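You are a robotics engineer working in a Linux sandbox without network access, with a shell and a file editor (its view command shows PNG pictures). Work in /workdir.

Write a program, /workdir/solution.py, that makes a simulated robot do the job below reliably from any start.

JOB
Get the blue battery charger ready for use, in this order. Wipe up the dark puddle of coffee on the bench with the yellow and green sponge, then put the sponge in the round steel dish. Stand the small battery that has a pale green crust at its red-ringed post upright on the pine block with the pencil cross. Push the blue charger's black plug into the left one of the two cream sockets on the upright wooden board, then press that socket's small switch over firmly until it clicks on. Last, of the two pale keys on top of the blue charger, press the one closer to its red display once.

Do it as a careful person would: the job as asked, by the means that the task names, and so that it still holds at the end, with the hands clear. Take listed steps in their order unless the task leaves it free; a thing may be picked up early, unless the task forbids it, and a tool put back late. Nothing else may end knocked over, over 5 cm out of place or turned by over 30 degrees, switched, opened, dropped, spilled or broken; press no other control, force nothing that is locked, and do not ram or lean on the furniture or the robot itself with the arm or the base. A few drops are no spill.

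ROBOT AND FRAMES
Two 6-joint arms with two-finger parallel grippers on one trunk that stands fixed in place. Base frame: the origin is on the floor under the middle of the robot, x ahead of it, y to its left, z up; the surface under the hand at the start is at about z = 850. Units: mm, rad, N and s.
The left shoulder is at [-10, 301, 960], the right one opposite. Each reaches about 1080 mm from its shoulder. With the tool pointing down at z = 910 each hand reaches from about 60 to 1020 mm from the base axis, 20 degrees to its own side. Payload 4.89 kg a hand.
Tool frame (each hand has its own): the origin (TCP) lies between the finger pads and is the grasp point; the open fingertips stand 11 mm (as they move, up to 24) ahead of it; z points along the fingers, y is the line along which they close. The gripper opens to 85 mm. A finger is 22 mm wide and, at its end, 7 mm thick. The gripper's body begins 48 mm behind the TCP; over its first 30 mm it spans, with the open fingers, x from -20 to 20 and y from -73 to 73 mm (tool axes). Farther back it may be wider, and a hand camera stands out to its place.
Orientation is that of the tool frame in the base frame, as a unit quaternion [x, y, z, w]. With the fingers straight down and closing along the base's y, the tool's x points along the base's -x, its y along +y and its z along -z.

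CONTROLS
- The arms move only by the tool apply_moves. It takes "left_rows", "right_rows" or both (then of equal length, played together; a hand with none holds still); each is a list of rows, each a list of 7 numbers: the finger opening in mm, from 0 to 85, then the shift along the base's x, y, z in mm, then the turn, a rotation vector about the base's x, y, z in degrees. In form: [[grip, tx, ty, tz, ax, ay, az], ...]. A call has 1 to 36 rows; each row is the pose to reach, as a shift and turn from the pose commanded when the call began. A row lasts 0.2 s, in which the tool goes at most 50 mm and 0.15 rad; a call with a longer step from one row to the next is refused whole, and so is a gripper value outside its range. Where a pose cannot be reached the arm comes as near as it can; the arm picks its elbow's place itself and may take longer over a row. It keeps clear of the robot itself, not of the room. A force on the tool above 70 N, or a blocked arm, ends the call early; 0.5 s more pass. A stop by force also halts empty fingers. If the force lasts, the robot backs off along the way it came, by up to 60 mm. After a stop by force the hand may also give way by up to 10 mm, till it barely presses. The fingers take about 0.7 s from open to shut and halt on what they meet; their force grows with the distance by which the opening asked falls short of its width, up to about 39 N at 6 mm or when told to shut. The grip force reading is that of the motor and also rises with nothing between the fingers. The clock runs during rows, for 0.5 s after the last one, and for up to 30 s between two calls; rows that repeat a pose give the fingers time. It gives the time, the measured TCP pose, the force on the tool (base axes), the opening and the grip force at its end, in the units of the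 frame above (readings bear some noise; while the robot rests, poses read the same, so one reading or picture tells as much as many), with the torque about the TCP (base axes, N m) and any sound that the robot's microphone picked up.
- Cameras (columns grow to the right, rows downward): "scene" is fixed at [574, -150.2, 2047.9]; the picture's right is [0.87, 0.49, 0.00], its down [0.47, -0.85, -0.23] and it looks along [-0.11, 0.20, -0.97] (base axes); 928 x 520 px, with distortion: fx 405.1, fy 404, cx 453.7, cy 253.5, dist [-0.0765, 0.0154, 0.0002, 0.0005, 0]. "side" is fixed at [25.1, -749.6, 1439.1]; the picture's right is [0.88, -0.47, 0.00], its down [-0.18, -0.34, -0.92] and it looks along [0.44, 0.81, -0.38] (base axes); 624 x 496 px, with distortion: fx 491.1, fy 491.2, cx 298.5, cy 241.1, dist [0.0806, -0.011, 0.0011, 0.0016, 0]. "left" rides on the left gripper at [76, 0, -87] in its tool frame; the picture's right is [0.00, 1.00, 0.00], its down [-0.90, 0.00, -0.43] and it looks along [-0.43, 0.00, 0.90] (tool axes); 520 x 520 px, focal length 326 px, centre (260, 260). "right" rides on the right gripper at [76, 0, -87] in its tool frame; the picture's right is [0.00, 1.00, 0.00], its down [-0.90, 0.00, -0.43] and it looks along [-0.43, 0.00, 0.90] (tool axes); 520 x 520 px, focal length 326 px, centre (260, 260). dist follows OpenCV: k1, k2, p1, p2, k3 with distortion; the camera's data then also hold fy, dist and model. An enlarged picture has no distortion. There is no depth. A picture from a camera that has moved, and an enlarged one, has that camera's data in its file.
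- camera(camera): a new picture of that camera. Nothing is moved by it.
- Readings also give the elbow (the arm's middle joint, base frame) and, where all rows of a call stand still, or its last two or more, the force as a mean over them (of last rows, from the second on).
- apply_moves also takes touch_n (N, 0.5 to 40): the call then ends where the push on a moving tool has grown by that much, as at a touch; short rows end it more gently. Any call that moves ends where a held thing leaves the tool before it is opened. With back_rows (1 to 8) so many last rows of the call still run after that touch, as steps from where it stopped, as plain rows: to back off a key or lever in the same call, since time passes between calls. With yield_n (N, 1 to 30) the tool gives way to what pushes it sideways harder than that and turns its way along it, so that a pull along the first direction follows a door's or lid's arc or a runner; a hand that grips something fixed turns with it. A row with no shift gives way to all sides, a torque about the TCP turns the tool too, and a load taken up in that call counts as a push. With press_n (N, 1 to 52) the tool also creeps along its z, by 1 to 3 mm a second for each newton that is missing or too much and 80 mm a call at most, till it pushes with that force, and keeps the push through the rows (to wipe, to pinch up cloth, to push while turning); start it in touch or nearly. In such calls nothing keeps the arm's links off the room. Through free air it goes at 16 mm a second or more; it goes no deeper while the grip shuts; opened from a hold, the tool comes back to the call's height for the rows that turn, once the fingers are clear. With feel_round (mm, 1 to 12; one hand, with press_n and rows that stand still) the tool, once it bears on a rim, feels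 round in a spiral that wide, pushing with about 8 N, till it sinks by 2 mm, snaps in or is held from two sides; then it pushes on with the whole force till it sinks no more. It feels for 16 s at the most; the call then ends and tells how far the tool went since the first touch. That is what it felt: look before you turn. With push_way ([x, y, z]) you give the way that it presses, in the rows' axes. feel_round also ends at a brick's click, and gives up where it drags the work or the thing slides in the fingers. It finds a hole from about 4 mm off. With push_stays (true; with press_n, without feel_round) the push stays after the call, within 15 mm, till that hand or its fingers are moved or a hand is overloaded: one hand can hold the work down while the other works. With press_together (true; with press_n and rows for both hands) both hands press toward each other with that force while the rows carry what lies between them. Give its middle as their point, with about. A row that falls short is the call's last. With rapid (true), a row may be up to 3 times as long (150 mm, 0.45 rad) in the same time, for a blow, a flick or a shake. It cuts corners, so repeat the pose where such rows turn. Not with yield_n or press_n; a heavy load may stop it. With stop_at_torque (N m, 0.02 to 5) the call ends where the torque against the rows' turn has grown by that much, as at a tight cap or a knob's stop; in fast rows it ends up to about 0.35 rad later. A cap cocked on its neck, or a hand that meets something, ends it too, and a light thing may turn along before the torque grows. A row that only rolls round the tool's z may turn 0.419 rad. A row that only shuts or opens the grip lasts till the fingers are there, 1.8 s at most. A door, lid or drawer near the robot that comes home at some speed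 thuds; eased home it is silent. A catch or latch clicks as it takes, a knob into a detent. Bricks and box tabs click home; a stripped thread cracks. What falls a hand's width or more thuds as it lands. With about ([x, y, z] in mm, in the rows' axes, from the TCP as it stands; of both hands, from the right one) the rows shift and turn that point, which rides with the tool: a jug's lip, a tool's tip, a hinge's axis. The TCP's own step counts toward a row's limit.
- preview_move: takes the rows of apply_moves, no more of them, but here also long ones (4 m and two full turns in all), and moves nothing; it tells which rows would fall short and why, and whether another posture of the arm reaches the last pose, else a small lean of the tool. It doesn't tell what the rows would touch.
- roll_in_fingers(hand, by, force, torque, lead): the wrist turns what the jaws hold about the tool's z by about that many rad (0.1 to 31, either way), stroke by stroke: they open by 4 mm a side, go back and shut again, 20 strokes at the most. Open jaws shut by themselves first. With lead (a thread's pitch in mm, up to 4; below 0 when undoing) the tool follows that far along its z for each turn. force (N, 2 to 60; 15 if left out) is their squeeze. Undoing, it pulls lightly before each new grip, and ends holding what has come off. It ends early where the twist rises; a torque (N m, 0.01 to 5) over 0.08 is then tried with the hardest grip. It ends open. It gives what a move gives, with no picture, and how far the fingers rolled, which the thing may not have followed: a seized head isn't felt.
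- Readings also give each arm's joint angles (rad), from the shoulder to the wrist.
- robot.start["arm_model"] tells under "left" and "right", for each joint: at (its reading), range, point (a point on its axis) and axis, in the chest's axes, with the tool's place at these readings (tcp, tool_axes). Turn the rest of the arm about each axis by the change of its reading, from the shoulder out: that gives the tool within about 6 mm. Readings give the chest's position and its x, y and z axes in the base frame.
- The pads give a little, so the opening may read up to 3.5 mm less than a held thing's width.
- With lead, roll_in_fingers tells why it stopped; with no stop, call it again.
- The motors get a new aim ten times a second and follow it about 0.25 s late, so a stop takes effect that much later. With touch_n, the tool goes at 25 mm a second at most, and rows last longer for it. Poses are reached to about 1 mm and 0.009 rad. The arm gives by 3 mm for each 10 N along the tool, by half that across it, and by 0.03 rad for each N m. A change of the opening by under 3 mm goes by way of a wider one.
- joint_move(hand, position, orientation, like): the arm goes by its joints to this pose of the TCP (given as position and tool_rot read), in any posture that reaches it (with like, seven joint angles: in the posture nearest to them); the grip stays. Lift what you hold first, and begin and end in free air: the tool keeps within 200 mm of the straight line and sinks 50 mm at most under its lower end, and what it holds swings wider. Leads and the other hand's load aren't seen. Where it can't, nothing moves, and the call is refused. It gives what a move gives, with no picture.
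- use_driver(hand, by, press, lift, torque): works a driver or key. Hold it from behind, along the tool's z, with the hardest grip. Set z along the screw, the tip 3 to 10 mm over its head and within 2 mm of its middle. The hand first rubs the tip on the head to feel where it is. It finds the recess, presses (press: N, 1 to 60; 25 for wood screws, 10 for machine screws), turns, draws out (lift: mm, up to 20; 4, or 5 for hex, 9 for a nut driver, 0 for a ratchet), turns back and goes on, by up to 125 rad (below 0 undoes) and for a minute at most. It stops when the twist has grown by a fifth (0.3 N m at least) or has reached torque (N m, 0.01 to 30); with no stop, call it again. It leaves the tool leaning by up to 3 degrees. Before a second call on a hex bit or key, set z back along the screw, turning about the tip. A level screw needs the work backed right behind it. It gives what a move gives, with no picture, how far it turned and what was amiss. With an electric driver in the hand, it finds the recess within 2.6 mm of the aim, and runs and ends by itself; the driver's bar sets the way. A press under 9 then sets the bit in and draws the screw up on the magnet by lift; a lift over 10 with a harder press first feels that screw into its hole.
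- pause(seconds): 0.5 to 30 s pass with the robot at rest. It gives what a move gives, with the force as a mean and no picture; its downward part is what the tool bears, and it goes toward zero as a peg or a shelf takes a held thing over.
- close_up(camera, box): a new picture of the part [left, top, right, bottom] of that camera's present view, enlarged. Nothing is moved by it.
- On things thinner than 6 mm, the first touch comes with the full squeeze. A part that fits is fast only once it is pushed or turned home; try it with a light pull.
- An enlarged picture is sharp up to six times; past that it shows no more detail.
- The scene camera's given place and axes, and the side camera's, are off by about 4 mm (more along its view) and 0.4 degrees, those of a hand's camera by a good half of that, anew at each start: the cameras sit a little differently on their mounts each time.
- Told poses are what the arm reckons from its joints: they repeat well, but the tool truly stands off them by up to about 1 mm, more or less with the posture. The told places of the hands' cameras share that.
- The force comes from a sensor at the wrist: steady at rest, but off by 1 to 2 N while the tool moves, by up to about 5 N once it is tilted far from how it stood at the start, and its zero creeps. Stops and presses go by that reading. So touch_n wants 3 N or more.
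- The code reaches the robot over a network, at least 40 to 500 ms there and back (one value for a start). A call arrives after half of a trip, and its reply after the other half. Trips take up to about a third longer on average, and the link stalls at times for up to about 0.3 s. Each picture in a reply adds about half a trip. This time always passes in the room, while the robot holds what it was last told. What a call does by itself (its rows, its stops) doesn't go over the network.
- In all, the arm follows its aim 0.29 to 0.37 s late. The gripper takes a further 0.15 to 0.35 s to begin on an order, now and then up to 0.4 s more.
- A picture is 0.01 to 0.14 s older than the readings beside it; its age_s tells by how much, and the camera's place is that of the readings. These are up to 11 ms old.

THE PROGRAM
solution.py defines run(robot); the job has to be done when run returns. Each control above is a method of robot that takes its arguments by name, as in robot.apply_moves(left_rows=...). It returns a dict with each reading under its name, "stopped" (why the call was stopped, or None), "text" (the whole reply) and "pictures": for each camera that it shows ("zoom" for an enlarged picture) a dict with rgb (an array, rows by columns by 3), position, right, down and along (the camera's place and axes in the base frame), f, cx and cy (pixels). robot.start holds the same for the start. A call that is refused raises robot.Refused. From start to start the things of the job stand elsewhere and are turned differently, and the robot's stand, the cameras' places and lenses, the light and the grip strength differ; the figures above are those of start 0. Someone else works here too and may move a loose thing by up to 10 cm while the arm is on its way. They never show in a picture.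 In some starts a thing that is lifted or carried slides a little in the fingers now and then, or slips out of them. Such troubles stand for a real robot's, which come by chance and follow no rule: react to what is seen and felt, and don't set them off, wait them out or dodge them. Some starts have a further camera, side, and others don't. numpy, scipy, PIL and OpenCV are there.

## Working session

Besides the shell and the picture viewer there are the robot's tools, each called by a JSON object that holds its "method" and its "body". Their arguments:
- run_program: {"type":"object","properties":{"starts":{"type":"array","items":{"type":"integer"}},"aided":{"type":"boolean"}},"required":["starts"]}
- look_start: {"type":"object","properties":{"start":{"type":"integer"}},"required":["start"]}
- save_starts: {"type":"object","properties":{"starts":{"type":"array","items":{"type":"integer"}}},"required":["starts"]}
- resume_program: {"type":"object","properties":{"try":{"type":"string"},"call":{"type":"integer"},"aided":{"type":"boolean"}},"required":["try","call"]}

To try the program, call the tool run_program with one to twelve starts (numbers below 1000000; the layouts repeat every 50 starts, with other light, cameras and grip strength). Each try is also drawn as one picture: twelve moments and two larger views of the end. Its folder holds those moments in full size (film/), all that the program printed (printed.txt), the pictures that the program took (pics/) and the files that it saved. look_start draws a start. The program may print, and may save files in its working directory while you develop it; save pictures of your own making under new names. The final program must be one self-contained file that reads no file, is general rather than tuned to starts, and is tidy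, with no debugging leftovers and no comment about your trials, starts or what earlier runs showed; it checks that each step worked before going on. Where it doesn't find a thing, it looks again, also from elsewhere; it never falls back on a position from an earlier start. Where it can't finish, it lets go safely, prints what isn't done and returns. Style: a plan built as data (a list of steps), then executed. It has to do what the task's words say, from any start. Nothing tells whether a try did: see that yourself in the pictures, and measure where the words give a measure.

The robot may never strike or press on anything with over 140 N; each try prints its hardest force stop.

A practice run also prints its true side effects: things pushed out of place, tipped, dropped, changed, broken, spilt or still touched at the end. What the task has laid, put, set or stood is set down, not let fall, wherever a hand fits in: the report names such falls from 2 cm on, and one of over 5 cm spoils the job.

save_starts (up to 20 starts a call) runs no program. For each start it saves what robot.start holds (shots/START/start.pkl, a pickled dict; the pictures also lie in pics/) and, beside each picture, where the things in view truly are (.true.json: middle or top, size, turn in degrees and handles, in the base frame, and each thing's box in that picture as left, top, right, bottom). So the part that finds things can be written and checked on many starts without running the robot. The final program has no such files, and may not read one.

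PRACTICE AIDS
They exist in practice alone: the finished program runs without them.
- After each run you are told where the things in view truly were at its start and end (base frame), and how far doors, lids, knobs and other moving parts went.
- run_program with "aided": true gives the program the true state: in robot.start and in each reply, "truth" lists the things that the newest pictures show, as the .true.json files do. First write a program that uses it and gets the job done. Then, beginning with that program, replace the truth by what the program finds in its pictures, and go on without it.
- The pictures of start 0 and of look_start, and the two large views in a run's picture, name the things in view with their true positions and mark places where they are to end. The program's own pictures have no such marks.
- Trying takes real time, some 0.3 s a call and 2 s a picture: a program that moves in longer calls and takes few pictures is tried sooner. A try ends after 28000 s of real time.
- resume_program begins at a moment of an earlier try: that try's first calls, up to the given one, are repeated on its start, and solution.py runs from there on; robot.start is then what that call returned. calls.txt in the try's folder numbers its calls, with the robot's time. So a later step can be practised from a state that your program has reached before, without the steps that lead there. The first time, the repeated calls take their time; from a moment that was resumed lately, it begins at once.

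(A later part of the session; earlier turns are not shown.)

```bash
cd /workdir && cat src/a_core* src/b_view*
```

```text
import itertools
import math

import cv2
import numpy as np
from scipy import ndimage
from scipy.spatial.transform import Rotation

HANDS = ("left", "right")
OTHER = {"left": "right", "right": "left"}
UP = np.array([0.0, 0.0, 1.0])
DOWN = np.diag([-1.0, 1.0, -1.0])            # tool with its fingers straight down
CAMERA_AT = np.array([76.0, 0.0, -87.0])     # hand camera, tool frame
CAMERA_AXES = np.array([[0.0, 1.0, 0.0], [-0.9027, 0.0, -0.4302], [-0.4302, 0.0, 0.9027]])
CAMERA_F, CAMERA_PX = 325.8, 520
OPEN = 85.0


class Trouble(Exception):
    """A step did not work out and should be tried afresh."""


class NoRoom(Trouble):
    """By what is known of the bench, a hand cannot get where it must."""


# ---------------------------------------------------------------- geometry

def vec(*values):
    return np.array(values, float)


def unit(v):
    return v / max(np.linalg.norm(v), 1e-9)


def turn(axis, degrees):
    """Rotation matrix about "x", "y" or "z"."""
    c, s = math.cos(math.radians(degrees)), math.sin(math.radians(degrees))
    return np.array({"x": [[1, 0, 0], [0, c, -s], [0, s, c]],
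                     "y": [[c, 0, s], [0, 1, 0], [-s, 0, c]],
                     "z": [[c, -s, 0], [s, c, 0], [0, 0, 1]]}[axis], float)


def wrap(degrees, period=360.0):
    return (degrees + period / 2) % period - period / 2


def heading(v):
    return math.degrees(math.atan2(v[1], v[0]))


def angle_between(a, b):
    return math.degrees(math.acos(np.clip(unit(a) @ unit(b), -1, 1)))


def ring(radius, count=48):
    angles = np.arange(count) * 2 * np.pi / count
    return radius * np.stack([np.cos(angles), np.sin(angles)], 1)


def corners(low, high):
    return np.array([[x, y, z] for x in (low[0], high[0]) for y in (low[1], high[1]) for z in (low[2], high[2])], float)


class Pose:
    """A frame: origin p (mm) and axes R."""

    def __init__(self, p=(0, 0, 0), R=None):
        self.p = np.array(p, float)
        self.R = np.eye(3) if R is None else np.array(R, float)

    def __matmul__(self, other):
        return Pose(self.p + self.R @ other.p, self.R @ other.R)

    def __call__(self, points):
        return np.asarray(points, float) @ self.R.T + self.p

    def inv(self):
        return Pose(-self.R.T @ self.p, self.R.T)

    def shifted(self, by):
        return Pose(self.p + by, self.R)

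    def backed(self, mm):
        """The pose drawn back along its own z."""
        return self.shifted(-mm * self.R[:, 2])

    def nudged(self, delta):
        """The pose shifted (mm) and turned (rad) about its origin, in outer axes."""
        return Pose(self.p + delta[:3], Rotation.from_rotvec(delta[3:6]).as_matrix() @ self.R)

    def angle_to(self, other):
        return math.degrees(math.acos(np.clip((np.trace(self.R.T @ other.R) - 1) / 2, -1, 1)))


def tip_reach(opening):
    """How far the fingertips stand ahead of the TCP at an opening."""
    return float(np.interp(opening, [0, 20, 40, 60, 75, 85], [24.0, 23.8, 22.2, 18.8, 14.7, 11.0]))


# ---------------------------------------------------------------- the arms

class Arm:
    """Closed-form kinematics of one arm in its elbow-up posture."""

    def __init__(self, start, hand):
        model = start["arm_model"][hand]
        point = np.array(model["point"]) + start["chest position"]
        tcp = np.array(model["tcp"]) + start["chest position"]
        across = np.array(model["axis"][1])
        self.side = 1.0 if hand == "right" else -1.0
        self.base = point[0]
        self.limits = np.degrees(np.delete(model["range"], 2, axis=0))
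        self.upper = np.linalg.norm(np.cross(point[3] - point[1], across))
        self.fore = np.linalg.norm(np.cross(point[4] - point[3], across))
        self.offset = (point[5] - point[0]) @ across
        self.wrist = (tcp - point[5]) @ (-self.side * np.array(model["axis"][5]))
        self.hand = (tcp - point[5]) @ np.array(model["tool_axes"])[2]

    def solve(self, pose):
        """Joint angles (degrees) and joint places for a tool pose; None if out of reach."""
        hub = pose.p - self.hand * pose.R[:, 2]
        radial = np.hypot(*(hub - self.base)[:2])
        if radial < abs(self.offset) + 20:
            return None
        swing = heading(hub - self.base) - math.degrees(math.asin(self.offset / radial))
        plane = turn("z", swing)
        m = plane.T @ pose.R @ DOWN
        pitch = math.degrees(math.atan2(m[0, 2], m[2, 2]))
        roll = -math.degrees(math.asin(np.clip(m[1, 2], -1, 1)))
        twist = math.degrees(math.atan2(m[1, 0], m[1, 1]))
        bend = hub - self.wrist * (plane @ turn("y", pitch))[:, 0]
        ahead, _, above = plane.T @ (bend - self.base)
        span = math.hypot(ahead, above)
        cosine = (span ** 2 - self.upper ** 2 - self.fore ** 2) / (2 * self.upper * self.fore)
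        if abs(cosine) > 1:
            return None
        elbow = math.acos(cosine)
        lift = math.atan2(ahead, above) - math.atan2(self.fore * math.sin(elbow), self.upper + self.fore * cosine)
        joints = vec(self.side * swing, math.degrees(lift), math.degrees(elbow), math.degrees(lift + elbow) - pitch,
                     90 - self.side * roll, -self.side * twist)
        knee = self.base + plane @ vec(self.upper * math.sin(lift), 0, self.upper * math.cos(lift))
        return {"joints": joints, "yaw": swing + twist, "elbow": knee, "hub": hub, "bend": bend,
                "forearm_end": bend - self.offset * plane[:, 1], "inward": self.side * plane[:, 1]}

    def reaches(self, pose, margin=4.0):
        """The solution if the pose is comfortably within the joints' ranges."""
        s = self.solve(pose)
        if s is None or abs(s["joints"][4] - 90) > 68 or s["joints"][2] < 15:
            return None
        inside = (s["joints"] > self.limits[:, 0] + margin) & (s["joints"] < self.limits[:, 1] - margin)
        return s if inside.all() else None

    def between(self, a, b):
        """Function from 0..1 to the poses of a straight move that turns the way the wrist allows."""
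        parts = []
        for pose in (a, b):
            m = pose.R @ DOWN
            yaw = math.degrees(math.atan2(m[1, 0] - m[0, 1], m[0, 0] + m[1, 1]))
            s = self.solve(pose)
            if s is not None:
                yaw = s["yaw"] + wrap(yaw - s["yaw"])
            parts.append(np.r_[pose.p, yaw, Rotation.from_matrix(m @ turn("z", -yaw)).as_rotvec()])
        if a.angle_to(b) < 8:
            parts[1][3] = parts[0][3] + wrap(parts[1][3] - parts[0][3])

        def at(t):
            x = parts[0] + t * (parts[1] - parts[0])
            return Pose(x[:3], Rotation.from_rotvec(x[4:]).as_matrix() @ turn("z", x[3]) @ DOWN)
        return at


class Rig:
    """The robot's controls, with the latest readings."""

    def __init__(self, robot):
        self.robot = robot
        self.now = robot.start
        self.arms = {hand: Arm(robot.start, hand) for hand in HANDS}
        self.grip = {hand: OPEN for hand in HANDS}
        self.camera_error = {hand: np.zeros(3) for hand in HANDS}
        self.sounds = ""

    def call(self, name, **arguments):
        reply = getattr(self.robot, name)(**arguments)
        if "left_position" in reply:
            self.now = reply
            self.sounds += str(reply.get("heard") or "")
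        return reply

    def pose(self, hand):
        return Pose(self.now[hand + "_position"], Rotation.from_quat(self.now[hand + "_tool_rot"]).as_matrix())

    def opening(self, hand):
        return self.now[hand + "_opening"]

    def wrench(self, hand):
        """Force (N) and torque (N mm) on the tool."""
        return np.r_[self.now[hand + "_contact_force"], 1000 * np.array(self.now[hand + "_wrist_torque"])]

    def listen(self):
        self.sounds = ""

    def heard(self, sound):
        """Whether that sound has come since the robot began to listen."""
        return sound in self.sounds

    def rows(self, hand, poses):
        here = self.pose(hand)
        return [[float(self.grip[hand]), *map(float, pose.p - here.p),
                 *map(float, Rotation.from_matrix(pose.R @ here.R.T).as_rotvec(degrees=True))] for pose in poses]

    def steps(self, hand, targets, mm, degrees):
        """Poses, one for each row, along straight moves through the targets."""
        poses, here = [], self.pose(hand)
        for target in targets:
            at = self.arms[hand].between(here, target)
            swept = sum(at(t / 8).angle_to(at((t + 1) / 8)) for t in range(8))
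            count = max(1, math.ceil(np.linalg.norm(target.p - here.p) / mm), math.ceil(swept / degrees))
            marks = np.arange(1, count + 1) / count
            if count > 2:
                marks = np.r_[0.4 / count, marks[:-1], 1 - 0.3 / count, 1]
            poses += [at(t) for t in marks]
            here = target
        return poses

    def play(self, hand, poses, **options):
        """Plays the poses as rows; returns why that was stopped, or None."""
        for first in range(0, len(poses), 36):
            stopped = self.call("apply_moves", **{hand + "_rows": self.rows(hand, poses[first:first + 36])}, **options)["stopped"]
            if stopped:
                return stopped
        return None

    def move(self, hand, *targets, mm=40.0, degrees=7.0):
        """A move through free air. One that begins under load ends a little short, and is completed."""
        for way in (targets, targets[-1:]):
            stopped = self.play(hand, self.steps(hand, way, mm, degrees) + [way[-1]])
            if stopped:
                raise Trouble(f"the {hand} hand was stopped on its way: {stopped}")
            if np.linalg.norm(self.pose(hand).p - way[-1].p) < 10 and self.pose(hand).angle_to(way[-1]) < 4:
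                return
        raise Trouble(f"the {hand} hand fell short of its aim")

    def feel(self, hand, target, newtons, mm=4.0):
        """A slow move that ends at a touch; tells whether there was one."""
        return self.play(hand, self.steps(hand, [target], mm, 2.0), touch_n=newtons) is not None

    def set_grip(self, hand, opening):
        self.grip[hand] = float(np.clip(opening, 0, OPEN))
        self.play(hand, [self.pose(hand)] * 3)
        return self.opening(hand)


# ---------------------------------------------------------------- pictures

PAD_RIM, PAD_TIP, PAD_HEEL = (1.3, 6.6), 7.5, -29.8


class View:
    """A picture together with its camera."""

    FINGERS = np.array([[0, 400], [25, 380], [48, 335], [76, 296], [158, 296], [160, 400], [132, 456],
                        [388, 456], [360, 400], [362, 296], [444, 296], [472, 335], [495, 380], [520, 400],
                        [520, 520], [0, 520]], float)

    def __init__(self, picture, mount_error=None):
        self.rgb = picture["rgb"]
        self.at = np.array(picture["position"], float)
        self.axes = np.array([picture["right"], picture["down"], picture["along"]], float)
        self.f = vec(picture["f"], picture.get("fy") or picture["f"])
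        self.centre = vec(picture["cx"], picture["cy"]) - 0.5
        self.dist = np.array(picture["dist"] if picture.get("dist") is not None else [0.0] * 5, float)
        self.clear = np.ones(self.rgb.shape[:2], np.uint8)
        if mount_error is not None:
            self.at += (CAMERA_AXES @ mount_error) @ self.axes
            outline = (self.FINGERS - CAMERA_PX / 2) / CAMERA_F * self.f + self.centre
            cv2.fillPoly(self.clear, [np.round(outline).astype(np.int32)], 0)

    def project(self, points):
        local = (np.asarray(points, float) - self.at) @ self.axes.T
        xy = local[..., :2] / np.maximum(local[..., 2:], 1.0)
        if self.dist.any():
            r2 = np.minimum((xy ** 2).sum(-1, keepdims=True), 4.0)
            xy = xy * (1 + self.dist[0] * r2 + self.dist[1] * r2 ** 2)
        return xy * self.f + self.centre

    def rays(self, pixels):
        xy = seen = (np.asarray(pixels, float) - self.centre) / self.f
        for _ in range(8 if self.dist.any() else 0):
            r2 = (xy ** 2).sum(-1, keepdims=True)
            xy = seen / (1 + self.dist[0] * r2 + self.dist[1] * r2 ** 2)
        rays = xy @ self.axes[:2] + self.axes[2]
        return rays / np.linalg.norm(rays, axis=-1, keepdims=True)

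    def on_plane(self, pixels, point, normal=UP):
        rays = self.rays(pixels)
        return self.at + rays * (((point - self.at) @ normal) / (rays @ normal))[..., None]

    def scale(self, point):
        """Pixels per mm at a point."""
        return self.f[0] / max((point - self.at) @ self.axes[2], 1.0)

    def hide(self, solid):
        """Marks what a convex solid covers as not seen."""
        cv2.fillConvexPoly(self.clear, cv2.convexHull(np.clip(self.project(solid), -1e4, 1e4).astype(np.int32)), 0)

    def hide_balls(self, balls):
        for ball in balls[(balls[:, :3] - self.at) @ self.axes[2] > balls[:, 3]]:
            column, row = np.clip(self.project(ball[:3]), -1e4, 1e4).astype(int).tolist()
            cv2.circle(self.clear, (column, row), int(ball[3] * self.scale(ball[:3])), 0, -1)

    def sees(self, points):
        return sample(self.clear, self.project(points), cv2.INTER_NEAREST) > 0


def sample(image, pixels, method=cv2.INTER_LINEAR):
    """The image's values at an array of (column, row) places; zero outside."""
    flat = np.asarray(pixels, np.float32).reshape(-1, 2)
    width = 1024
    padded = np.zeros((-(-len(flat) // width) * width, 2), np.float32)
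    padded[:len(flat)] = np.clip(flat, -1e4, 1e4)
    values = cv2.remap(image, padded.reshape(-1, width, 2), None, method)
    return values.reshape((-1,) + image.shape[2:])[:len(flat)].reshape(np.shape(pixels)[:-1] + image.shape[2:])


class Chart:
    """What a view shows on a plane, to scale: rows run along the frame's x, columns along its y."""

    def __init__(self, view, frame, half, mm):
        self.frame, self.mm = frame, mm
        self.half = np.broadcast_to(np.array(half, float), 2)
        shape = (2 * self.half / mm).astype(int) + 1
        self.points = self.place(np.stack(np.meshgrid(np.arange(shape[1]), np.arange(shape[0])), -1))
        pixels = view.project(self.points)
        blur = 0.4 * mm * view.scale(frame.p)
        source = cv2.GaussianBlur(view.rgb, (0, 0), blur) if blur > 0.5 else view.rgb
        self.rgb = sample(source, pixels).astype(np.float32)
        self.seen = ndimage.binary_erosion(sample(view.clear, pixels, cv2.INTER_NEAREST) > 0, border_value=1)
        self.wood = wood_colour(self.rgb)
        self.tint = self.rgb / self.wood

    def place(self, pixels):
        xy = np.asarray(pixels, float)[..., ::-1] * self.mm - self.half
        return self.frame(np.concatenate([xy, np.zeros_like(xy[..., :1])], -1))

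    def pixel(self, points):
        return ((self.frame.inv()(points)[..., :2] + self.half) / self.mm)[..., ::-1]


def camera_pose(target, azimuth, slant, distance):
    """Tool pose whose camera looks at the target, heading along azimuth, slant degrees off straight down."""
    R = turn("z", azimuth) @ turn("y", 25.5 - slant) @ DOWN
    return Pose(target - R @ (CAMERA_AT + distance * CAMERA_AXES[2]), R)


def picture(rig, camera):
    return View(rig.call("camera", camera=camera)["pictures"][camera], rig.camera_error.get(camera))


def close_picture(rig, hand, point, radius):
    """An enlarged picture of what lies within a radius of a point."""
    local = CAMERA_AXES @ (rig.pose(hand).inv()(point) - CAMERA_AT)
    side = int(np.clip(2 * CAMERA_F * radius / max(local[2], 1.0), 86, CAMERA_PX))
    corner = np.clip(CAMERA_PX / 2 + CAMERA_F * local[:2] / max(local[2], 1.0) - side / 2, 0, CAMERA_PX - side)
    left, top = int(corner[0]), int(corner[1])
    reply = rig.call("close_up", camera=hand, box=[left, top, left + side, top + side])
    return View(reply["pictures"]["zoom"], rig.camera_error[hand])


def edge_offsets(tones, pixels, normals, reach, signs):
    """For each point, how far along its normal (pixels) the clearest edge lies, and how clear it is.

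    A sign of 1 asks for an edge that is brighter outside, -1 for one that is darker, 0 for either."""
    steps = np.arange(-reach - 1, reach + 1.01, 0.5)
    sideways = normals[:, ::-1] * [1, -1]
    line = pixels[:, None] + steps[None, :, None] * normals[:, None]
    profile = sum(sample(tones, line + s * sideways[:, None], cv2.INTER_LINEAR) for s in (-1.5, 0, 1.5)) / 3
    slope = (profile[:, 4:] - profile[:, :-4]).reshape(len(pixels), len(steps) - 4, -1)
    steps = steps[2:-2]
    size = np.linalg.norm(slope, axis=2) / math.sqrt(slope.shape[2])
    size = np.where(signs[:, None] * slope[..., :2].sum(2) < 0, 0, size)
    best = np.clip((np.sqrt(size) * np.exp(-0.5 * (steps / (0.9 * reach)) ** 2)).argmax(1), 1, len(steps) - 2)
    before, peak, after = (size[np.arange(len(pixels)), best + d] for d in (-1, 0, 1))
    refine = np.clip(0.5 * (before - after) / np.minimum(before - 2 * peak + after, -1e-6), -1, 1)
    return steps[best] + 0.5 * refine, peak


def log_tones(view, blur=1.0):
    return cv2.GaussianBlur(np.log(view.rgb.astype(np.float32) + 25), (0, 0), blur)


def disc(radius):
    size = 2 * max(int(round(radius)), 1) + 1
    return cv2.getStructuringElement(cv2.MORPH_ELLIPSE, (size, size))


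def fill_glints(mask, largest):
    holes, count = ndimage.label(~mask)
    return mask | (np.bincount(holes.ravel(), minlength=count + 1) < largest)[holes]


def wood_colour(rgb):
    """The typical colour of the brown pixels."""
    pixels = rgb.reshape(-1, 3).astype(np.float32)[::7]
    brown = pixels[(pixels[:, 0] > 1.4 * pixels[:, 2] + 6) & (pixels[:, 1] > 0.45 * pixels[:, 0])]
    return np.median(brown, 0) if len(brown) > 50 else vec(120, 78, 42)


def blackness(rgb, wood):
    """Where a picture shows something black or dark grey rather than the wood, whose colour is given."""
    red, blue = rgb[..., 0] / wood[0], rgb[..., 2] / wood[2]
    return (red < 0.25 + 0.38 * blue) & (red < 0.95) & (blue < 2.2 * red + 1.0)


def snap(view, outline, values, reaches, spread, tolerance=1.2):
    """Adjusts values till the outline lies on the picture's edges; also gives the share of it that does.

    outline(values) gives points, outward directions and edge signs; spread is how far each value may stray."""
    tones, first, spread = log_tones(view, 0.8), np.array(values, float), np.array(spread, float)
    values, share = first, 0.0
    for reach in reaches:
        points, outward, signs = outline(values)
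        pixels, seen = view.project(points), view.sees(points)
        if seen.sum() < 8:
            return values, 0.0
        along = view.project(points + 0.1 * outward[1]) - pixels
        normals = along[:, ::-1] * [1, -1] / np.linalg.norm(along, axis=1, keepdims=True)
        normals *= np.sign(((view.project(points + 0.1 * outward[0]) - pixels) * normals).sum(1, keepdims=True))
        rows = np.stack([((view.project(outline(values + 0.01 * d)[0]) - pixels) * normals).sum(1) / 0.01
                         for d in np.eye(len(values))], 1)
        gaps, clarity = edge_offsets(tones, pixels, normals, reach, signs)
        weights, noise, step = seen * np.clip(clarity / 0.1, 0, 1), max(0.2 * reach, 0.5), np.zeros(len(values))
        for width in (3.0, 1.5, 1.0, 1.0):
            w = weights / (1 + ((gaps - rows @ step) / (width * noise)) ** 2) / noise ** 2
            step = np.linalg.solve((rows.T * w) @ rows + np.diag(spread ** -2.0),
                                   (rows.T * w) @ gaps + (first - values) / spread ** 2)
        values = values + step
        share = float((weights * (np.abs(gaps - rows @ step) < tolerance)).sum() / seen.sum())
    return values, share


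def edge_points(segments, spacing):
    """Points, (outward, along) directions and signs for segments given as (start, end, outward, sign)."""
    points, outward, along, signs = [], [], [], []
    for start, end, out, sign in segments:
        start, end = np.array(start, float), np.array(end, float)
        for t in np.linspace(0, 1, max(2, int(np.linalg.norm(end - start) / spacing) + 1)):
            points.append(start + t * (end - start)), outward.append(out), along.append(unit(end - start))
            signs.append(sign)
    return np.array(points), np.array([outward, along], float), np.array(signs, float)


def mount_error(picture_data, opening):
    """How far a hand camera sits from its told place (tool axes), judged by the pale rims of the open pads."""
    view = View({**picture_data, "position": CAMERA_AT, "right": CAMERA_AXES[0], "down": CAMERA_AXES[1],
                 "along": CAMERA_AXES[2]})
    segments = []
    for side in (-1, 1):
        inner, outer = side * (opening / 2 + PAD_RIM[0]), side * (opening / 2 + PAD_RIM[1])
        segments += [((11, inner, 4), (11, inner, -24), (0, -side, 0), -1),
                     ((11, outer, -6), (11, outer, -22), (0, side, 0), -1),
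                     ((11, inner + side, PAD_TIP), (11, outer - side, PAD_TIP), (0, 0, 1), 0),
                     ((11, inner - side, PAD_HEEL), (11, outer - 3.5 * side, PAD_HEEL), (0, 0, -1), -1)]
    points, ways, signs = edge_points(segments, 0.7)
    span = np.arange(-9, 9.1, 0.6)
    errors = np.stack(np.meshgrid(span, span, span), -1).reshape(-1, 1, 3)
    tones = log_tones(view, 1.2).mean(2)
    pale, dark = (sample(tones, view.project((points + d * ways[0])[::3] - errors)) for d in (-1.2, 1.2))
    contrast = np.where(signs[::3] == 0, np.abs(pale - dark), pale - dark)
    rough = errors[np.clip(contrast, -0.3, 0.4).sum(1).argmax(), 0]
    return snap(view, lambda error: (points - error, ways, signs), rough, (3, 2, 2), [5, 5, 5])
```

```bash
cd /workdir && cat src/f_room.py src/g_job.py
```

```text
# ---------------------------------------------------------------- keeping clear

REST = {"left": Pose([360, 440, 1260], DOWN), "right": Pose([340, -420, 1260], DOWN)}
CLUTTER = 40.0          # height kept free above the bench for all but the fingers
HAND_BALLS = np.array([(0, y, -64, 21) for y in (-52, -26, 0, 26, 52)] + [(0, y, -88, 36) for y in (-10, 10)]
                      + [(0, 0, z, 40) for z in (-120, -150, -180, -210)] + [(0, 0, -242, 50), (0, 0, -275, 48)]
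                      + [(-40, 0, -103, 26), (55, 0, -108, 16), (83, 0, -100, 23)], float)


def finger_balls(opening):
    """The fingers as balls (x, y, z, radius) in the tool frame."""
    tip, half = tip_reach(opening), opening / 2
    return np.array([ball for side in (-1, 1) for ball in
                     [(x, side * (half + 4 + lean), tip - back, 5 + lean) for x in (-6, 6)
                      for back, lean in ((5, 0), (15, 1), (26, 2), (37, 3))]
                     + [(0, side * (0.7 * half + 26), tip - 55, 15)]], float)


def placed(pose, balls):
    return np.c_[pose(balls[:, :3]), balls[:, 3]]


def box_balls(frame, size, radius):
    """Balls that fill a box hanging below its top face."""
    spans = [np.linspace(radius, extent - radius, max(1, math.ceil(extent / radius / 1.5))) for extent in size]
    points = np.stack(np.meshgrid(*spans), -1).reshape(-1, 3) - size * [0.5, 0.5, 1]
    return np.c_[frame(points), np.full(len(points), radius)]


def link_balls(solution):
    chain = [solution[name] for name in ("hub", "bend", "forearm_end", "elbow")]
    return np.array([(*(a + t * (b - a)), 50) for a, b, count in zip(chain, chain[1:], (2, 2, 7))
                     for t in np.arange(1, count + 1) / count])


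def ball_gap(a, b):
    return float((np.linalg.norm(a[:, None, :3] - b[None, :, :3], axis=2) - a[:, None, 3] - b[None, :, 3]).min())


def box_gaps(balls, frame, low, high):
    local = frame.inv()(balls[:, :3])
    outside = np.maximum(np.array(low) - local, local - np.array(high))
    return np.linalg.norm(np.maximum(outside, 0), axis=1) + np.minimum(outside.max(1), 0) - balls[:, 3]


def top_box(size):
    return -size * [0.5, 0.5, 1], size * [0.5, 0.5, 0]


# Boxes (low corner, high corner) that each thing fills, in its own frame.
SOLIDS = {
    "sponge": [top_box(SPONGE_SIZE)],
    "block": [top_box(BLOCK_SIZE)],
    "battery": [top_box(BATTERY_SIZE), ((-70, -16, 0), (70, 16, 17))],
    "dish": [((-a, -b, -DISH_HEIGHT), (a, b, 0)) for a, b in ((74, 30), (57, 57), (30, 74))],
    "plug": [((-20, -20, -27), (33, 20, 17))],
    "charger": [((-125, -125, -92), (95, 125, -2))],
    "sockets": [((-92, -170, 34), (140, 70, 70)),           # the board
                ((-30, -130, 0), (30, 30, 36)),             # the round bosses
                ((-76, -138, 6), (-28, 38, 36)),            # the switch boxes
                ((-52, -112, -18), (-43, 14, 6)),           # the levers
                ((20, -340, -180), (140, -150, 60)),        # what stands to the right of them
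                ((35, 70, 20), (140, 400, 300)),            # the leads to the left of them
                ((-600, -900, 300), (140, 1400, 600))],     # the back wall
}


class Room:
    """What is known of the things on the bench, and ways past them."""

    def __init__(self, rig):
        self.rig = rig
        self.known, self.stand = {}, {}
        self.load = {hand: None for hand in HANDS}       # (name, balls in the tool frame)

    def body(self, hand, pose, opening=None):
        """The fingers, and the rest of hand and arm, as balls; None where the arm cannot take the pose."""
        solution = self.rig.arms[hand].reaches(pose)
        if solution is None:
            return None
        fingers = placed(pose, finger_balls(self.rig.opening(hand) if opening is None else opening))
        return fingers, np.vstack([placed(pose, HAND_BALLS), link_balls(solution)])

    def arm_balls(self, hand):
        """The whole arm as it stands."""
        if self.stand.get(hand, (None,))[0] is not self.rig.now:
            pose = self.rig.pose(hand)
            solution = self.rig.arms[hand].solve(pose)
            parts = [placed(pose, finger_balls(self.rig.opening(hand))), placed(pose, HAND_BALLS)]
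            self.stand[hand] = (self.rig.now, np.vstack(parts + ([link_balls(solution)] if solution else [])))
        return self.stand[hand][1]

    def things_gap(self, balls, ignore=()):
        held = [load[0] for load in self.load.values() if load]
        return min([999.0] + [box_gaps(balls, self.known[name], *box).min() for name in self.known
                              if name not in ignore and name not in held for box in SOLIDS.get(name, ())])

    def gap(self, hand, pose, ignore=(), opening=None):
        """How far (mm) the arm in that pose stays from everything; very negative if it cannot get there."""
        body = self.body(hand, pose, opening)
        if body is None:
            return -999.0
        fingers, rest = body
        balls = np.vstack([fingers, rest] + ([placed(pose, self.load[hand][1])] if self.load[hand] else []))
        gaps = [self.things_gap(balls, ignore), (balls[:, 2] - balls[:, 3]).min() - BENCH + 6,
                (rest[:, 2] - rest[:, 3]).min() - BENCH - CLUTTER + 10]
        if "arm" not in ignore:
            gaps.append(ball_gap(np.vstack([fingers, rest]), self.arm_balls(OTHER[hand])) - 5)
        return float(min(gaps))

    def way_gap(self, hand, poses, ignore=(), opening=None):
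        """The least gap along straight moves through the poses."""
        least, arm = 999.0, self.rig.arms[hand]
        for a, b in zip(poses, poses[1:]):
            at = arm.between(a, b)
            swept = sum(at(t / 4).angle_to(at((t + 1) / 4)) for t in range(4))
            count, before = 2 + int(np.linalg.norm(b.p - a.p) / 20 + swept / 7), None
            for t in np.linspace(0, 1, count):
                solution = arm.solve(at(t))
                if solution is None or (before is not None and np.abs(solution["joints"] - before).max() > 45):
                    return -999.0
                before, least = solution["joints"], min(least, self.gap(hand, at(t), ignore, opening))
        return least

    def way(self, hand, here, target, ignore=(), margin=14.0):
        """Poses through which the hand gets from here to the target untouched, or None."""
        ends = min(self.gap(hand, here, ignore), self.gap(hand, target, ignore))
        if self.gap(hand, target, ignore) < -3:
            return None
        need, top = min(margin, ends - 1.5), max(here.p[2], target.p[2])
        ways = [[]]
        for height in (top, top + 50, top + 120, top + 200):
            a, b = (Pose([*pose.p[:2], height], pose.R) for pose in (here, target))
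            ways += [[a, b], [a, Pose(a.p, b.R), b], [a, Pose(b.p, a.R), b]]
        for home in (REST[hand], Pose([400, REST[hand].p[1] / 2, 1180], DOWN)):
            ways += [[home], [here.shifted(80 * UP), home, target.shifted(80 * UP)],
                     [here.backed(80), home, target.backed(80)]]
        for via in ways:
            if self.way_gap(hand, [here, *via, target], ignore) >= need:
                poses = [here, *via, target]
                return [b for a, b in zip(poses, poses[1:])
                        if b is target or np.linalg.norm(b.p - a.p) > 1 or a.angle_to(b) > 1]
        return None

    def travel(self, hand, target, ignore=(), margin=14.0, **pace):
        way = self.way(hand, self.rig.pose(hand), target, ignore, margin)
        if way is None:
            raise NoRoom(f"the {hand} hand has no clear way")
        self.rig.move(hand, *way, **pace)

    def travel_to_any(self, hand, targets, least=12.0, margin=14.0, **pace):
        """Goes to the first of the poses that is free and can be got to; returns it."""
        for target in targets:
            if self.gap(hand, target) >= least:
                way = self.way(hand, self.rig.pose(hand), target, margin=margin)
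                if way is not None:
                    self.rig.move(hand, *way, **pace)
                    return target
        raise NoRoom(f"the {hand} hand has no room")

    def in_sight(self, pose, point, ignore=()):
        """Whether a hand in that pose has a free line from its camera to the point."""
        line = point + np.linspace(0.08, 1, 24)[:, None] * (pose(CAMERA_AT) - point)
        return self.things_gap(np.c_[line, np.full(24, 22.0)], ignore) > 0


# ---------------------------------------------------------------- looking and handling

FINDERS = {"sockets": find_sockets, "charger": find_charger, "puddle": find_puddle, "sponge": find_sponge,
           "dish": find_dish, "block": find_block, "battery": find_battery}
BACK_AREA = (vec(720, 0, BENCH), (240, 620))
LOOKOUTS = (("left", (380, 280, 1300)), ("right", (380, -285, 1300)), ("right", (440, -370, 1280)),
            ("left", (420, 100, 1220)), ("left", (400, 520, 1220)), ("right", (500, -220, 1220)),
            ("right", (300, -60, 1200)), ("left", (600, 300, 1250)))


def pointing_down(point, yaw=0.0):
    return Pose(point, turn("z", yaw) @ DOWN)


def hovering(point, height, yaw=0.0):
    """Poses for a look down at a point, the best first."""
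    return [pointing_down([point[0] - back, point[1], point[2] + height + higher], yaw + swing)
            for higher in (0, 50, 110) for back in (0, 50) for swing in (0, 40, -40)]


def apart(a, b):
    """Level distance (mm) and turn (degrees) between two poses of a box."""
    return np.linalg.norm((a.p - b.p)[:2]), abs(wrap(heading(a.R[:, 0]) - heading(b.R[:, 0]), 180))


class Bench:
    """Finding, taking and putting down things."""

    def __init__(self, robot):
        self.rig = Rig(robot)
        self.room = Room(self.rig)
        self.known, self.load = self.room.known, self.room.load
        self.held = {}              # hand: (name, the thing's pose in the tool frame, opening when taken)
        self.taken_from = {}
        self.wet = None             # points of the puddle as first seen

    def blind_spots(self, view, camera, with_load=True):
        for hand in HANDS:
            if hand != camera:
                view.hide_balls(self.room.arm_balls(hand))
            if with_load and hand in self.held:
                name, inside, _ = self.held[hand]
                for low, high in SOLIDS[name]:
                    view.hide((self.rig.pose(hand) @ inside)(corners(np.array(low) - 5, np.array(high) + 5)))
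        return view

    def look(self, camera):
        return self.blind_spots(picture(self.rig, camera), camera)

    def calibrate(self, hand, picture_data):
        """Measures how a hand's camera sits; tells whether that worked."""
        error, share = mount_error(picture_data, self.rig.opening(hand))
        if share > 0.6:
            self.rig.camera_error[hand] = error
        return share > 0.6

    def detect(self, view, name, area):
        """A finder's result; the sponge may also lie in the dish or on the block, the battery stand on the block."""
        found = FINDERS[name](view, area)
        for support, floor in (("dish", BENCH + DISH_FLOOR), ("block", BENCH + BLOCK_SIZE[2])):
            if support in self.known and (name, support) in (("sponge", "dish"), ("sponge", "block"), ("battery", "block")):
                under = self.known[support]
                if np.all(np.abs(under.p - area[0])[:2] < np.array(area[1]) + 50):
                    raised = FINDERS[name](view, (under.p, 150), floor)
                    if raised and box_gaps(np.array([[*raised[1].p[:2], under.p[2], 0]]), under, *SOLIDS[support][-1])[0] <= 0:
                        found = raised
        return found

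    def search(self, names):
        """Looks over the bench from one place after another till the things are found."""
        scores = {}

        def note(view, trust):
            for name in names:
                if scores.get(name, 0) < 0.8:
                    found = self.detect(view, name, BACK_AREA if name in ("sockets", "charger") else BENCH_AREA)
                    if found and trust * found[0] > scores.get(name, 0):
                        scores[name], self.known[name] = trust * found[0], found[1]
        if self.held:
            self.put_back()
            raise Trouble(f"the {names[0]} is no longer where it was")
        for count, (hand, point) in enumerate(LOOKOUTS):
            try:
                self.make_way(hand, pointing_down(point))
                self.room.travel(hand, pointing_down(point))
            except Trouble:
                continue
            note(self.look(hand), 1.0)
            if count == 5 and len(scores) < len(names):
                note(self.look("scene"), 0.6)
            if len(scores) == len(names) and (count >= 4 or min(scores.values()) > 0.7):
                return
        if len(scores) < len(names):
            raise Trouble("could not find the " + " or the ".join(name for name in names if name not in scores))

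    def make_way(self, hand, pose):
        """Sends the other hand to its rest if it is near the pose."""
        body = self.room.body(hand, pose)
        if body is not None and ball_gap(np.vstack(body), self.room.arm_balls(OTHER[hand])) < 60:
            self.park(OTHER[hand])

    def park(self, hand):
        if np.linalg.norm(self.rig.pose(hand).p - REST[hand].p) > 10:
            self.room.travel(hand, REST[hand])

    def locate(self, hand, name, height=210.0, reach=190.0):
        """The thing's pose from a close look; searches the bench if it has gone. Also gives that view."""
        for _ in range(4):
            last = self.known[name]
            ahead = (70, 0, 0) if hand in self.held else (0, 0, 0)
            self.make_way(hand, hovering(last.p + ahead, height)[0])
            self.room.travel_to_any(hand, hovering(last.p + ahead, height))
            view = self.look(hand)
            found = self.detect(view, name, (last.p, reach))
            if found is None:
                self.search([name])
                continue
            self.known[name] = found[1]
            if np.linalg.norm((found[1].p - last.p)[:2]) < 45:
                return found, view
        raise Trouble(f"could not get a good look at the {name}")

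    def best_grasp(self, hand, name, depth, width, shifts):
        """The freest grasp across a box: (gap, pose, opening)."""
        top, options = self.known[name], []
        for flip in (0, 180):
            for shift in shifts:
                for pitch in (0, 14, -14, 28, -28):
                    for opening in (OPEN, width + 11):
                        pose = top @ Pose([shift, 0, -depth], turn("y", pitch) @ turn("z", flip) @ DOWN)
                        gap = min(self.room.gap(hand, pose.backed(back), (name, "arm"), opening) for back in (0, 25, 60))
                        if gap > -50:
                            twist = abs(self.rig.arms[hand].solve(pose)["joints"][5])
                            cost = 0.1 * abs(shift) + 0.12 * abs(pitch) + 0.01 * twist + 0.1 * (OPEN - opening)
                            options.append((min(gap, 7.0) - cost, gap, pose, opening))
        return max(options, key=lambda option: option[0])[1:] if options else (-999.0, None, OPEN)

    def reach_round(self, hand, name, depth, width, shifts):
        """Brings the open fingers round a box, looking again at the last moment; False if there is no room."""
        self.locate(hand, name)
        for _ in range(4):
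            planned = self.known[name]
            gap, grasp, opening = self.best_grasp(hand, name, depth, width, shifts)
            if gap < -1:
                return False
            self.make_way(hand, grasp)
            self.room.travel(hand, grasp.backed(depth + 85))
            found = self.detect(self.look(hand), name, (planned.p, 150))
            if found is None:
                self.locate(hand, name)
                continue
            self.known[name] = found[1]
            distance, angle = apart(found[1], planned)
            if distance < 9 and angle < 9:
                _, grasp, opening = self.best_grasp(hand, name, depth, width, shifts)
                self.rig.set_grip(hand, opening)
                self.rig.move(hand, grasp.backed(depth + 36), mm=25)
                if self.rig.feel(hand, grasp, 7.0, mm=5.0) and np.linalg.norm(self.rig.pose(hand).p - grasp.p) > 7:
                    self.rig.move(hand, grasp.backed(depth + 85), mm=25)
                    raise Trouble(f"the fingers met something on their way round the {name}")
                return True
        raise Trouble(f"the {name} does not stay in its place")

    def close_on(self, hand, name, opening, widths, balls):
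        """Shuts the fingers and notes the thing as held; its width must be within the widths."""
        width = self.rig.set_grip(hand, opening)
        if not widths[0] < width < widths[1] or self.rig.now[hand + "_finger_force"] < 2.5:
            self.rig.set_grip(hand, max(widths[1] + 12, 30))
            raise Trouble(f"the {hand} hand missed the {name}")
        inside = self.rig.pose(hand).inv() @ self.known[name]
        self.held[hand], self.load[hand] = (name, inside, width), (name, placed(inside, balls))
        if OTHER[hand] not in self.held:
            self.taken_from[name] = self.known[name]

    def sits(self, hand, inside, balls):
        """Notes a new pose of the held thing in the tool frame."""
        name, _, width = self.held[hand]
        self.held[hand], self.load[hand] = (name, inside, width), (name, placed(inside, balls))

    def holds(self, hand):
        return (hand in self.held and self.rig.now[hand + "_finger_force"] > 2.0
                and self.rig.opening(hand) > 0.7 * self.held[hand][2])

    def check_hold(self, hand):
        if not self.holds(hand):
            raise Trouble(f"the {hand} hand lost what it held")

    def release(self, hand, opening):
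        name, inside, _ = self.held.pop(hand)
        self.load[hand] = None
        if not any(other[0] == name for other in self.held.values()):
            self.known[name] = self.rig.pose(hand) @ inside
        self.rig.set_grip(hand, opening)

    def carrying(self, hand, top):
        """The tool pose that brings the held box's top to a pose, whichever way round suits the wrist."""
        inside, here = self.held[hand][1], self.rig.pose(hand)
        poses = [top @ Pose(R=turn("z", flip)) @ inside.inv() for flip in (0, 180)]
        return max(poses, key=lambda pose: min(self.room.way_gap(hand, [here, pose], ("block", "dish", "plug")), 10)
                   - 0.03 * here.angle_to(pose))

    def rise(self, hand, mm, pace=25.0):
        self.rig.move(hand, self.rig.pose(hand).shifted(mm * UP), mm=pace)

    def recover(self):
        """After a trouble: forgets what has slipped away, and takes empty hands up out of it."""
        self.rig.call("pause", seconds=1.0)
        for hand in HANDS:
            if hand in self.held and not self.holds(hand):
                name, inside, width = self.held[hand]
                self.release(hand, min(width + 20, OPEN))
                fallen = self.known[name]
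                self.known[name] = (Pose([*fallen.p[:2], BENCH + 17], DOWN) if name == "plug" else
                                    flat_pose([*fallen.p[:2], BENCH - SOLIDS[name][0][0][2]], heading(fallen.R[:, 0])))
            if hand not in self.held:
                here = self.rig.pose(hand)
                if self.room.gap(hand, here) < 25:
                    self.rig.play(hand, self.rig.steps(hand, [here.backed(70)], 15, 5))
                self.rig.set_grip(hand, OPEN)

    def set_down(self, hand):
        """Lowers what the hand holds till it stands, lets go and draws back."""
        name, _, width = self.held[hand]
        here = self.rig.pose(hand)
        self.rig.feel(hand, Pose([*here.p[:2], BENCH + 20], here.R), 12.0 if name == "battery" else 4.0)
        self.release(hand, width + 28)
        self.rig.move(hand, self.rig.pose(hand).backed(90), mm=20)
        self.rig.set_grip(hand, OPEN)

    def resting_poses(self, name):
        return [self.taken_from[name]]

    def put_back(self):
        """Sets down whatever is held, where it was taken from."""
        if len(self.held) == 2:
            self.release("left", 32.0)
            self.recover()
        for hand in list(self.held):
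            name, inside, _ = self.held[hand]
            try:
                self.park(OTHER[hand])
                self.room.travel_to_any(hand, [(pose @ inside.inv()).shifted(45 * UP) for pose in self.resting_poses(name)],
                                        least=0.0, margin=4.0, mm=20)
            except Trouble:
                print(f"The {name} is set down where the hand is.")
            self.set_down(hand)

    def look_afresh(self):
        self.put_back()
        self.search(["dish", "block", "sponge", "battery", "charger"])

    def let_go(self):
        self.recover()
        self.put_back()
        self.clear_hands()

    def clear_hands(self):
        for hand in HANDS:
            self.park(hand)
```

```bash
cd /workdir && cat src/h_steps.py src/z_run.py
```

```text
# ---------------------------------------------------------------- the steps of the job

SPONGE_GRIP, SPONGE_DEPTH, BATTERY_DEPTH = 44.0, 1.0, 22.0
SPONGE_BALLS, BATTERY_BALLS = box_balls(Pose(), SPONGE_SIZE, 15.0), box_balls(Pose(), BATTERY_SIZE, 16.0)
CARRY = 49.0            # how high the underside of a carried thing rides above the bench


def rectangle_gap(points, frame, size):
    local = np.abs(frame.inv()(points)[:, :2]) - size[:2] / 2
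    return float((np.linalg.norm(np.maximum(local, 0), axis=1) + np.minimum(local.max(1), 0)).min())


class Chores(Bench):
    """The coffee, the sponge and the battery."""

    block_doubted = None

    def look_round(self):
        for hand in HANDS:
            if not self.calibrate(hand, self.rig.robot.start["pictures"][hand]):
                self.park(hand)
                self.calibrate(hand, self.rig.call("camera", camera=hand)["pictures"][hand])
        self.search(list(FINDERS))
        self.room.travel("right", pointing_down(self.known["sockets"].p + [-230, 120, 280]))
        for _, point in find_plugs(self.look("right"), (self.known["sockets"].p + [-150, 220, 0], (140, 220))):
            if self.room.things_gap(np.array([[*point, 0]])) > 8:
                self.known["plug"] = Pose(point - 9 * UP, DOWN)
                break

    def take_sponge(self):
        if "left" in self.held:
            return
        if not self.reach_round("left", "sponge", SPONGE_DEPTH, SPONGE_SIZE[1], (0, 12, -12, 24, -24)):
            raise NoRoom("there is no room for the fingers round the sponge")
        self.close_on("left", "sponge", SPONGE_GRIP, (30, 64), SPONGE_BALLS)
        self.rise("left", CARRY)
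        self.measure_held_sponge()

    def measure_held_sponge(self):
        self.check_hold("left")
        inside = self.held["left"][1]
        slide = sponge_slide(picture(self.rig, "left"), self.rig.pose("left") @ inside)
        if slide is not None and abs(slide) > 7:
            inside = inside @ Pose([slide, 0, 0])
            self.sits("left", inside, SPONGE_BALLS)
            if np.linalg.norm(inside.p) > 32:
                self.put_back()
                raise Trouble("the sponge is held too near its end")

    def sponge_at(self, point, yaw, above):
        return flat_pose([point[0], point[1], BENCH + SPONGE_SIZE[2] + above], yaw)

    def plan_wipe(self, wet, leads, bits):
        """Places of the sponge's middle, from a landing spot free of leads over all the wet and back; and its yaw."""
        options = []
        for way in range(0, 360, 30):
            frame = flat_pose([0, 0, BENCH], way)
            local = frame.inv()(wet)
            (near, right), (far, left) = local[:, :2].min(0), local[:, :2].max(0)
            spare = max(0.0, left - right + 24 - SPONGE_SIZE[0])
            lanes = (left + right) / 2 + np.linspace(-spare / 2, spare / 2, 1 + math.ceil(spare / 50))
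            for order in (lanes, lanes[::-1]):
                for back in (0, 20, 40, 60, 85):
                    first = near - 5 - back
                    stops = [(x, lane) for lane in order for x in (first, far - 16, near - 5)]
                    stops += [(x, lane) for lane in order[::-1] for x in (near - 5, far + 8, near - 5)][1:] + stops[:1]
                    path = frame(np.c_[stops, np.zeros(len(stops))])
                    spots = [flat_pose(point + SPONGE_SIZE[2] * UP, way + 90) for point in path]
                    room = min(min(self.room.things_gap(box_balls(spot, SPONGE_SIZE + [0, 14, 0], 15.0), ("plug",)),
                                   rectangle_gap(bits, spot, SPONGE_SIZE)) for spot in spots)
                    free = min(rectangle_gap(leads, spot, SPONGE_SIZE) for spot in (spots[0], spots[-1]))
                    merit = 3 * min(room, 12) + 3 * min(free, 22) - 0.1 * back - 0.03 * abs(wrap(way + 90, 180))
                    options.append((merit, path, way + 90))
        return max(options, key=lambda option: option[0])[1:]

    def wipe(self, wet, leads, bits):
        path, yaw = self.plan_wipe(wet, leads, bits)
        above = self.carrying("left", self.sponge_at(path[0], yaw, CARRY))
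        self.make_way("left", above)
        self.room.travel("left", above, margin=2.0, mm=30)
        self.rig.move("left", above.shifted((14 - CARRY) * UP), mm=15)
        self.rig.feel("left", above.shifted((-CARRY - 8) * UP), 4.0, mm=3.0)
        self.check_hold("left")
        begin = self.rig.pose("left")
        poses = self.rig.steps("left", [begin.shifted(point - path[0]) for point in path], 13, 5)
        for first in range(0, len(poses), 34):
            level = self.rig.pose("left").p[2] - begin.p[2]
            part = [pose.shifted(level * UP) for pose in poses[first:first + 34]]
            stopped = self.rig.play("left", part + part[-1:], press_n=6.0)
            if stopped or self.rig.pose("left").p[2] < BENCH + 24:
                break
        self.rise("left", CARRY + 2)
        self.check_hold("left")

    def still_wet(self):
        """Looks over the wiped part of the bench: the points that are still wet, and the leads seen there."""
        middle, wet, leads = (self.wet.min(0) + self.wet.max(0)) / 2, [np.zeros((0, 3))], []
        for offset in (-48, 48):
            self.room.travel_to_any("left", hovering(middle + [62 + offset, 0, 0], 165))
            view = self.look("left")
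            chart = Chart(view, Pose(middle), 170, 1.0)
            was = np.zeros(chart.seen.shape, np.uint8)
            cv2.fillConvexPoly(was, cv2.convexHull(chart.pixel(self.wet).astype(np.int32)), 1)
            black = sum(blobs(chart, blackness(chart.rgb, chart.wood), 2.5, (150, 1e6)), np.zeros_like(was))
            from_puddle, from_leads = (ndimage.distance_transform_edt(mask == 0) for mask in (was, black))
            marks = (wetness(chart) & (from_puddle < 4)) | (beads(chart) & (from_puddle < 55) & (from_leads > 15))
            for spot in blobs(chart, marks & (np.abs(chart.points[..., 0] - middle[0] - offset) < 55), 2.5, (20, 1e6)):
                if self.room.things_gap(np.array([[*chart.points[spot].mean(0)[:2], BENCH + 15, 0]])) > 18:
                    wet.append(chart.points[spot])
            leads.append(stray_things(view, middle, 190)[0])
        return np.vstack(wet), np.vstack(leads)

    def wipe_up_coffee(self):
        if self.wet is None:
            (_, puddle, self.wet), view = self.locate("left", "puddle", height=260)
            self.strays, self.to_wipe = stray_things(view, puddle.p, 190), self.wet
        self.take_sponge()
        for drops in (30, 60, 120, 200):
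            self.wipe(self.to_wipe, *self.strays)
            wet, self.strays[0] = self.still_wet()
            if len(wet) < drops:
                return
            self.to_wipe = wet
        raise Trouble("coffee is left on the bench")

    def stow_sponge(self):
        if "left" not in self.held:
            self.locate("left", "dish")
            self.take_sponge()
        else:
            self.measure_held_sponge()
        for _ in range(4):
            dish = self.known["dish"]
            here = self.rig.pose("left") @ self.held["left"][1]
            above = self.carrying("left", self.sponge_at(dish.p, heading(here.R[:, 0]), DISH_FLOOR + CARRY - 1))
            self.room.travel("left", above, ignore=("dish",), margin=2.0, mm=30)
            rim = fit_rim(self.look("left"), dish.p)
            if rim and rim[0] > 0.6 and apart(rim[1], dish)[0] < 9:
                break
            self.locate("left", "dish", height=170)
            if apart(self.known["dish"], dish)[0] < 6:
                self.room.travel("left", above, ignore=("dish",), margin=2.0, mm=30)
                break
        else:
            raise Trouble("the dish does not stay in its place")
        self.rig.feel("left", above.shifted((-CARRY - 6) * UP), 3.5, mm=3.0)
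        self.check_hold("left")
        self.release("left", SPONGE_SIZE[1] + 13)
        self.rise("left", 150)
        self.rig.set_grip("left", OPEN)
        view = self.look("left")
        dish = fit_rim(view, dish.p) or find_dish(view, (dish.p, 150))
        if dish:
            self.known["dish"] = dish[1]
        sponge = find_sponge(view, (self.known["dish"].p, 150), BENCH + DISH_FLOOR)
        if sponge is None or apart(sponge[1], self.known["dish"])[0] > 20:
            raise Trouble("the sponge does not lie in the dish")
        self.known["sponge"] = sponge[1]

    def drag_battery_clear(self):
        """Takes the battery by whatever part the hand can reach, and slides it away from what stands near."""
        if not self.reach_round("right", "battery", BATTERY_DEPTH, BATTERY_SIZE[1], range(-60, 61, 15)):
            raise NoRoom("there is no room for the hand at the battery")
        self.close_on("right", "battery", 0, (58, 70), BATTERY_BALLS)
        here, balls = self.rig.pose("right"), np.vstack([HAND_BALLS, self.load["right"][1]])
        away = max((here.shifted(45 * turn("z", way)[:, 0]) for way in range(0, 360, 20)),
                   key=lambda pose: self.room.things_gap(placed(pose, balls)))
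        self.rig.move("right", away, mm=8)
        self.release("right", OPEN)
        self.rig.move("right", away.backed(110), mm=20)

    def take_battery(self):
        """Lifts the battery by its middle; the torque on the wrist tells whether it hangs evenly."""
        if not self.reach_round("right", "battery", BATTERY_DEPTH, BATTERY_SIZE[1], (0, 6, -6)):
            self.drag_battery_clear()
            raise Trouble("the battery had to be moved clear first")
        empty = self.rig.wrench("right")
        self.close_on("right", "battery", 0, (58, 70), BATTERY_BALLS)
        self.rise("right", 20, pace=7.0)
        self.check_hold("right")
        load, inside = self.rig.wrench("right") - empty, self.held["right"][1]
        lever = self.rig.pose("right").R @ inside(-BATTERY_SIZE[2] / 2 * UP)
        off_centre = np.linalg.norm((load[3:] - np.cross(lever, load[:3]))[:2]) / max(-load[2], 8.0)
        if off_centre > 16 or load[2] > -10:
            self.set_down("right")
            raise Trouble("the battery does not hang well in the fingers")
        top = self.rig.pose("right") @ inside
        self.rise("right", BENCH + CARRY - 3 + BATTERY_SIZE[2] - top.p[2], pace=10.0)

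    def watch(self, hand, point, azimuths, slants, distance):
        """Brings a camera to a free place from which it sees the point."""
        poses = [camera_pose(point, azimuth, slant, distance + further)
                 for further in (0, 70) for slant in slants for azimuth in azimuths]
        self.room.travel_to_any(hand, poses, least=25.0)

    def carry_battery(self, above):
        """Carries the battery to a pose over the block, first lifting it beside the block by what it has slid down."""
        inside, pace = self.held["right"][1], {"ignore": ("block", "plug"), "margin": 4.0, "mm": 18, "degrees": 5}
        self.make_way("right", above)
        way = map(self.rig.arms["right"].between(self.rig.pose("right"), above), np.linspace(0, 1, 25)[1:])
        beside = [pose for pose in way if self.room.gap("right", pose, pace["ignore"]) > 4
                  and rectangle_gap((pose @ inside)(BATTERY_BALLS[:, :3]), self.known["block"], BLOCK_SIZE) > 34]
        if beside:
            self.room.travel("right", beside[-1], **pace)
        sag = battery_sag(picture(self.rig, "right"), self.rig.pose("right") @ inside)
        self.check_hold("right")
        if sag > 3:
            self.sits("right", inside.backed(sag), BATTERY_BALLS)
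            self.rise("right", sag, pace=10.0)
            above = above.shifted(sag * UP)
        self.room.travel("right", above, **pace)

    def stand_battery(self):
        if "right" not in self.held:
            self.park("left")
            self.locate("right", "block")
            self.take_battery()
        self.check_hold("right")
        block, spare = self.known["block"], CARRY - 3 - BLOCK_SIZE[2]
        above = self.carrying("right", block.shifted((BATTERY_SIZE[2] + spare) * UP))
        self.carry_battery(above)
        hovering_at = self.rig.pose("right")
        side = -90 + wrap(heading(block.R[:, 1]) + 90, 180)
        self.watch("left", block.p, [side + d for d in (0, 25, -25, 50, -50, 75, -75)], (42, 34), 340)
        seen, share = snap_box(self.look("left"), block, BLOCK_SIZE, 0, True)
        self.check_hold("right")
        settled = self.block_doubted is not None and max(apart(self.block_doubted, block)) < 5
        in_place = settled or (share > 0.8 and apart(seen, block)[0] < 8 and apart(seen, block)[1] < 5)
        if not (in_place and self.rig.feel("right", above.shifted((-spare - 9) * UP), 12.0, mm=2.0)):
            self.block_doubted = block
            self.rig.move("right", hovering_at, mm=10)
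            self.put_back()
            raise Trouble("the block is no longer where it was")
        self.rig.play("right", [self.rig.pose("right").shifted(-k * UP) for k in (1, 2, 3, 4, 4)])
        self.check_hold("right")
        self.release("right", OPEN)
        self.rig.move("right", self.rig.pose("right").backed(90), mm=20)
        self.park("left")
        (_, battery), _ = self.locate("right", "battery", height=190)
        distance, angle = apart(battery, block)
        if battery.p[2] < block.p[2] + BATTERY_SIZE[2] - 1 or distance > 16 or angle > 12:
            raise Trouble("the battery does not stand well on the block")


# ---------------------------------------------------------------- the plan

PLAN = [
    {"what": "find the things on the bench", "do": "look_round", "tries": 2},
    {"what": "wipe up the coffee", "do": "wipe_up_coffee", "tries": 5},
    {"what": "put the sponge in the dish", "do": "stow_sponge", "tries": 5},
    {"what": "stand the battery on the block", "do": "stand_battery", "tries": 8},
    {"what": "push the plug into the left socket", "do": "plug_in", "tries": 12},
    {"what": "switch the socket on", "do": "switch_on", "tries": 3},
    {"what": "press the key nearer the display", "do": "press_key", "tries": 3},
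    {"what": "take the hands clear", "do": "clear_hands", "tries": 2},
]


def attempt(job, step):
    """Carries out one step of the plan, afresh after each trouble; tells whether it worked."""
    last = None
    for _ in range(step["tries"]):
        try:
            if last:
                job.recover()
            if isinstance(last, NoRoom):
                job.look_afresh()
            getattr(job, step["do"])()
            return True
        except (Trouble, job.rig.robot.Refused) as trouble:
            print(f"Trying to {step['what']}: {trouble}.")
            last = trouble
    return False


def run(robot):
    job = Job(robot)
    for index, step in enumerate(PLAN):
        if not attempt(job, step):
            attempt(job, {"what": "let go safely", "do": "let_go", "tries": 2})
            print("Not done: " + "; ".join(later["what"] for later in PLAN[index:]) + ".")
            return
    print("The job is done.")
```

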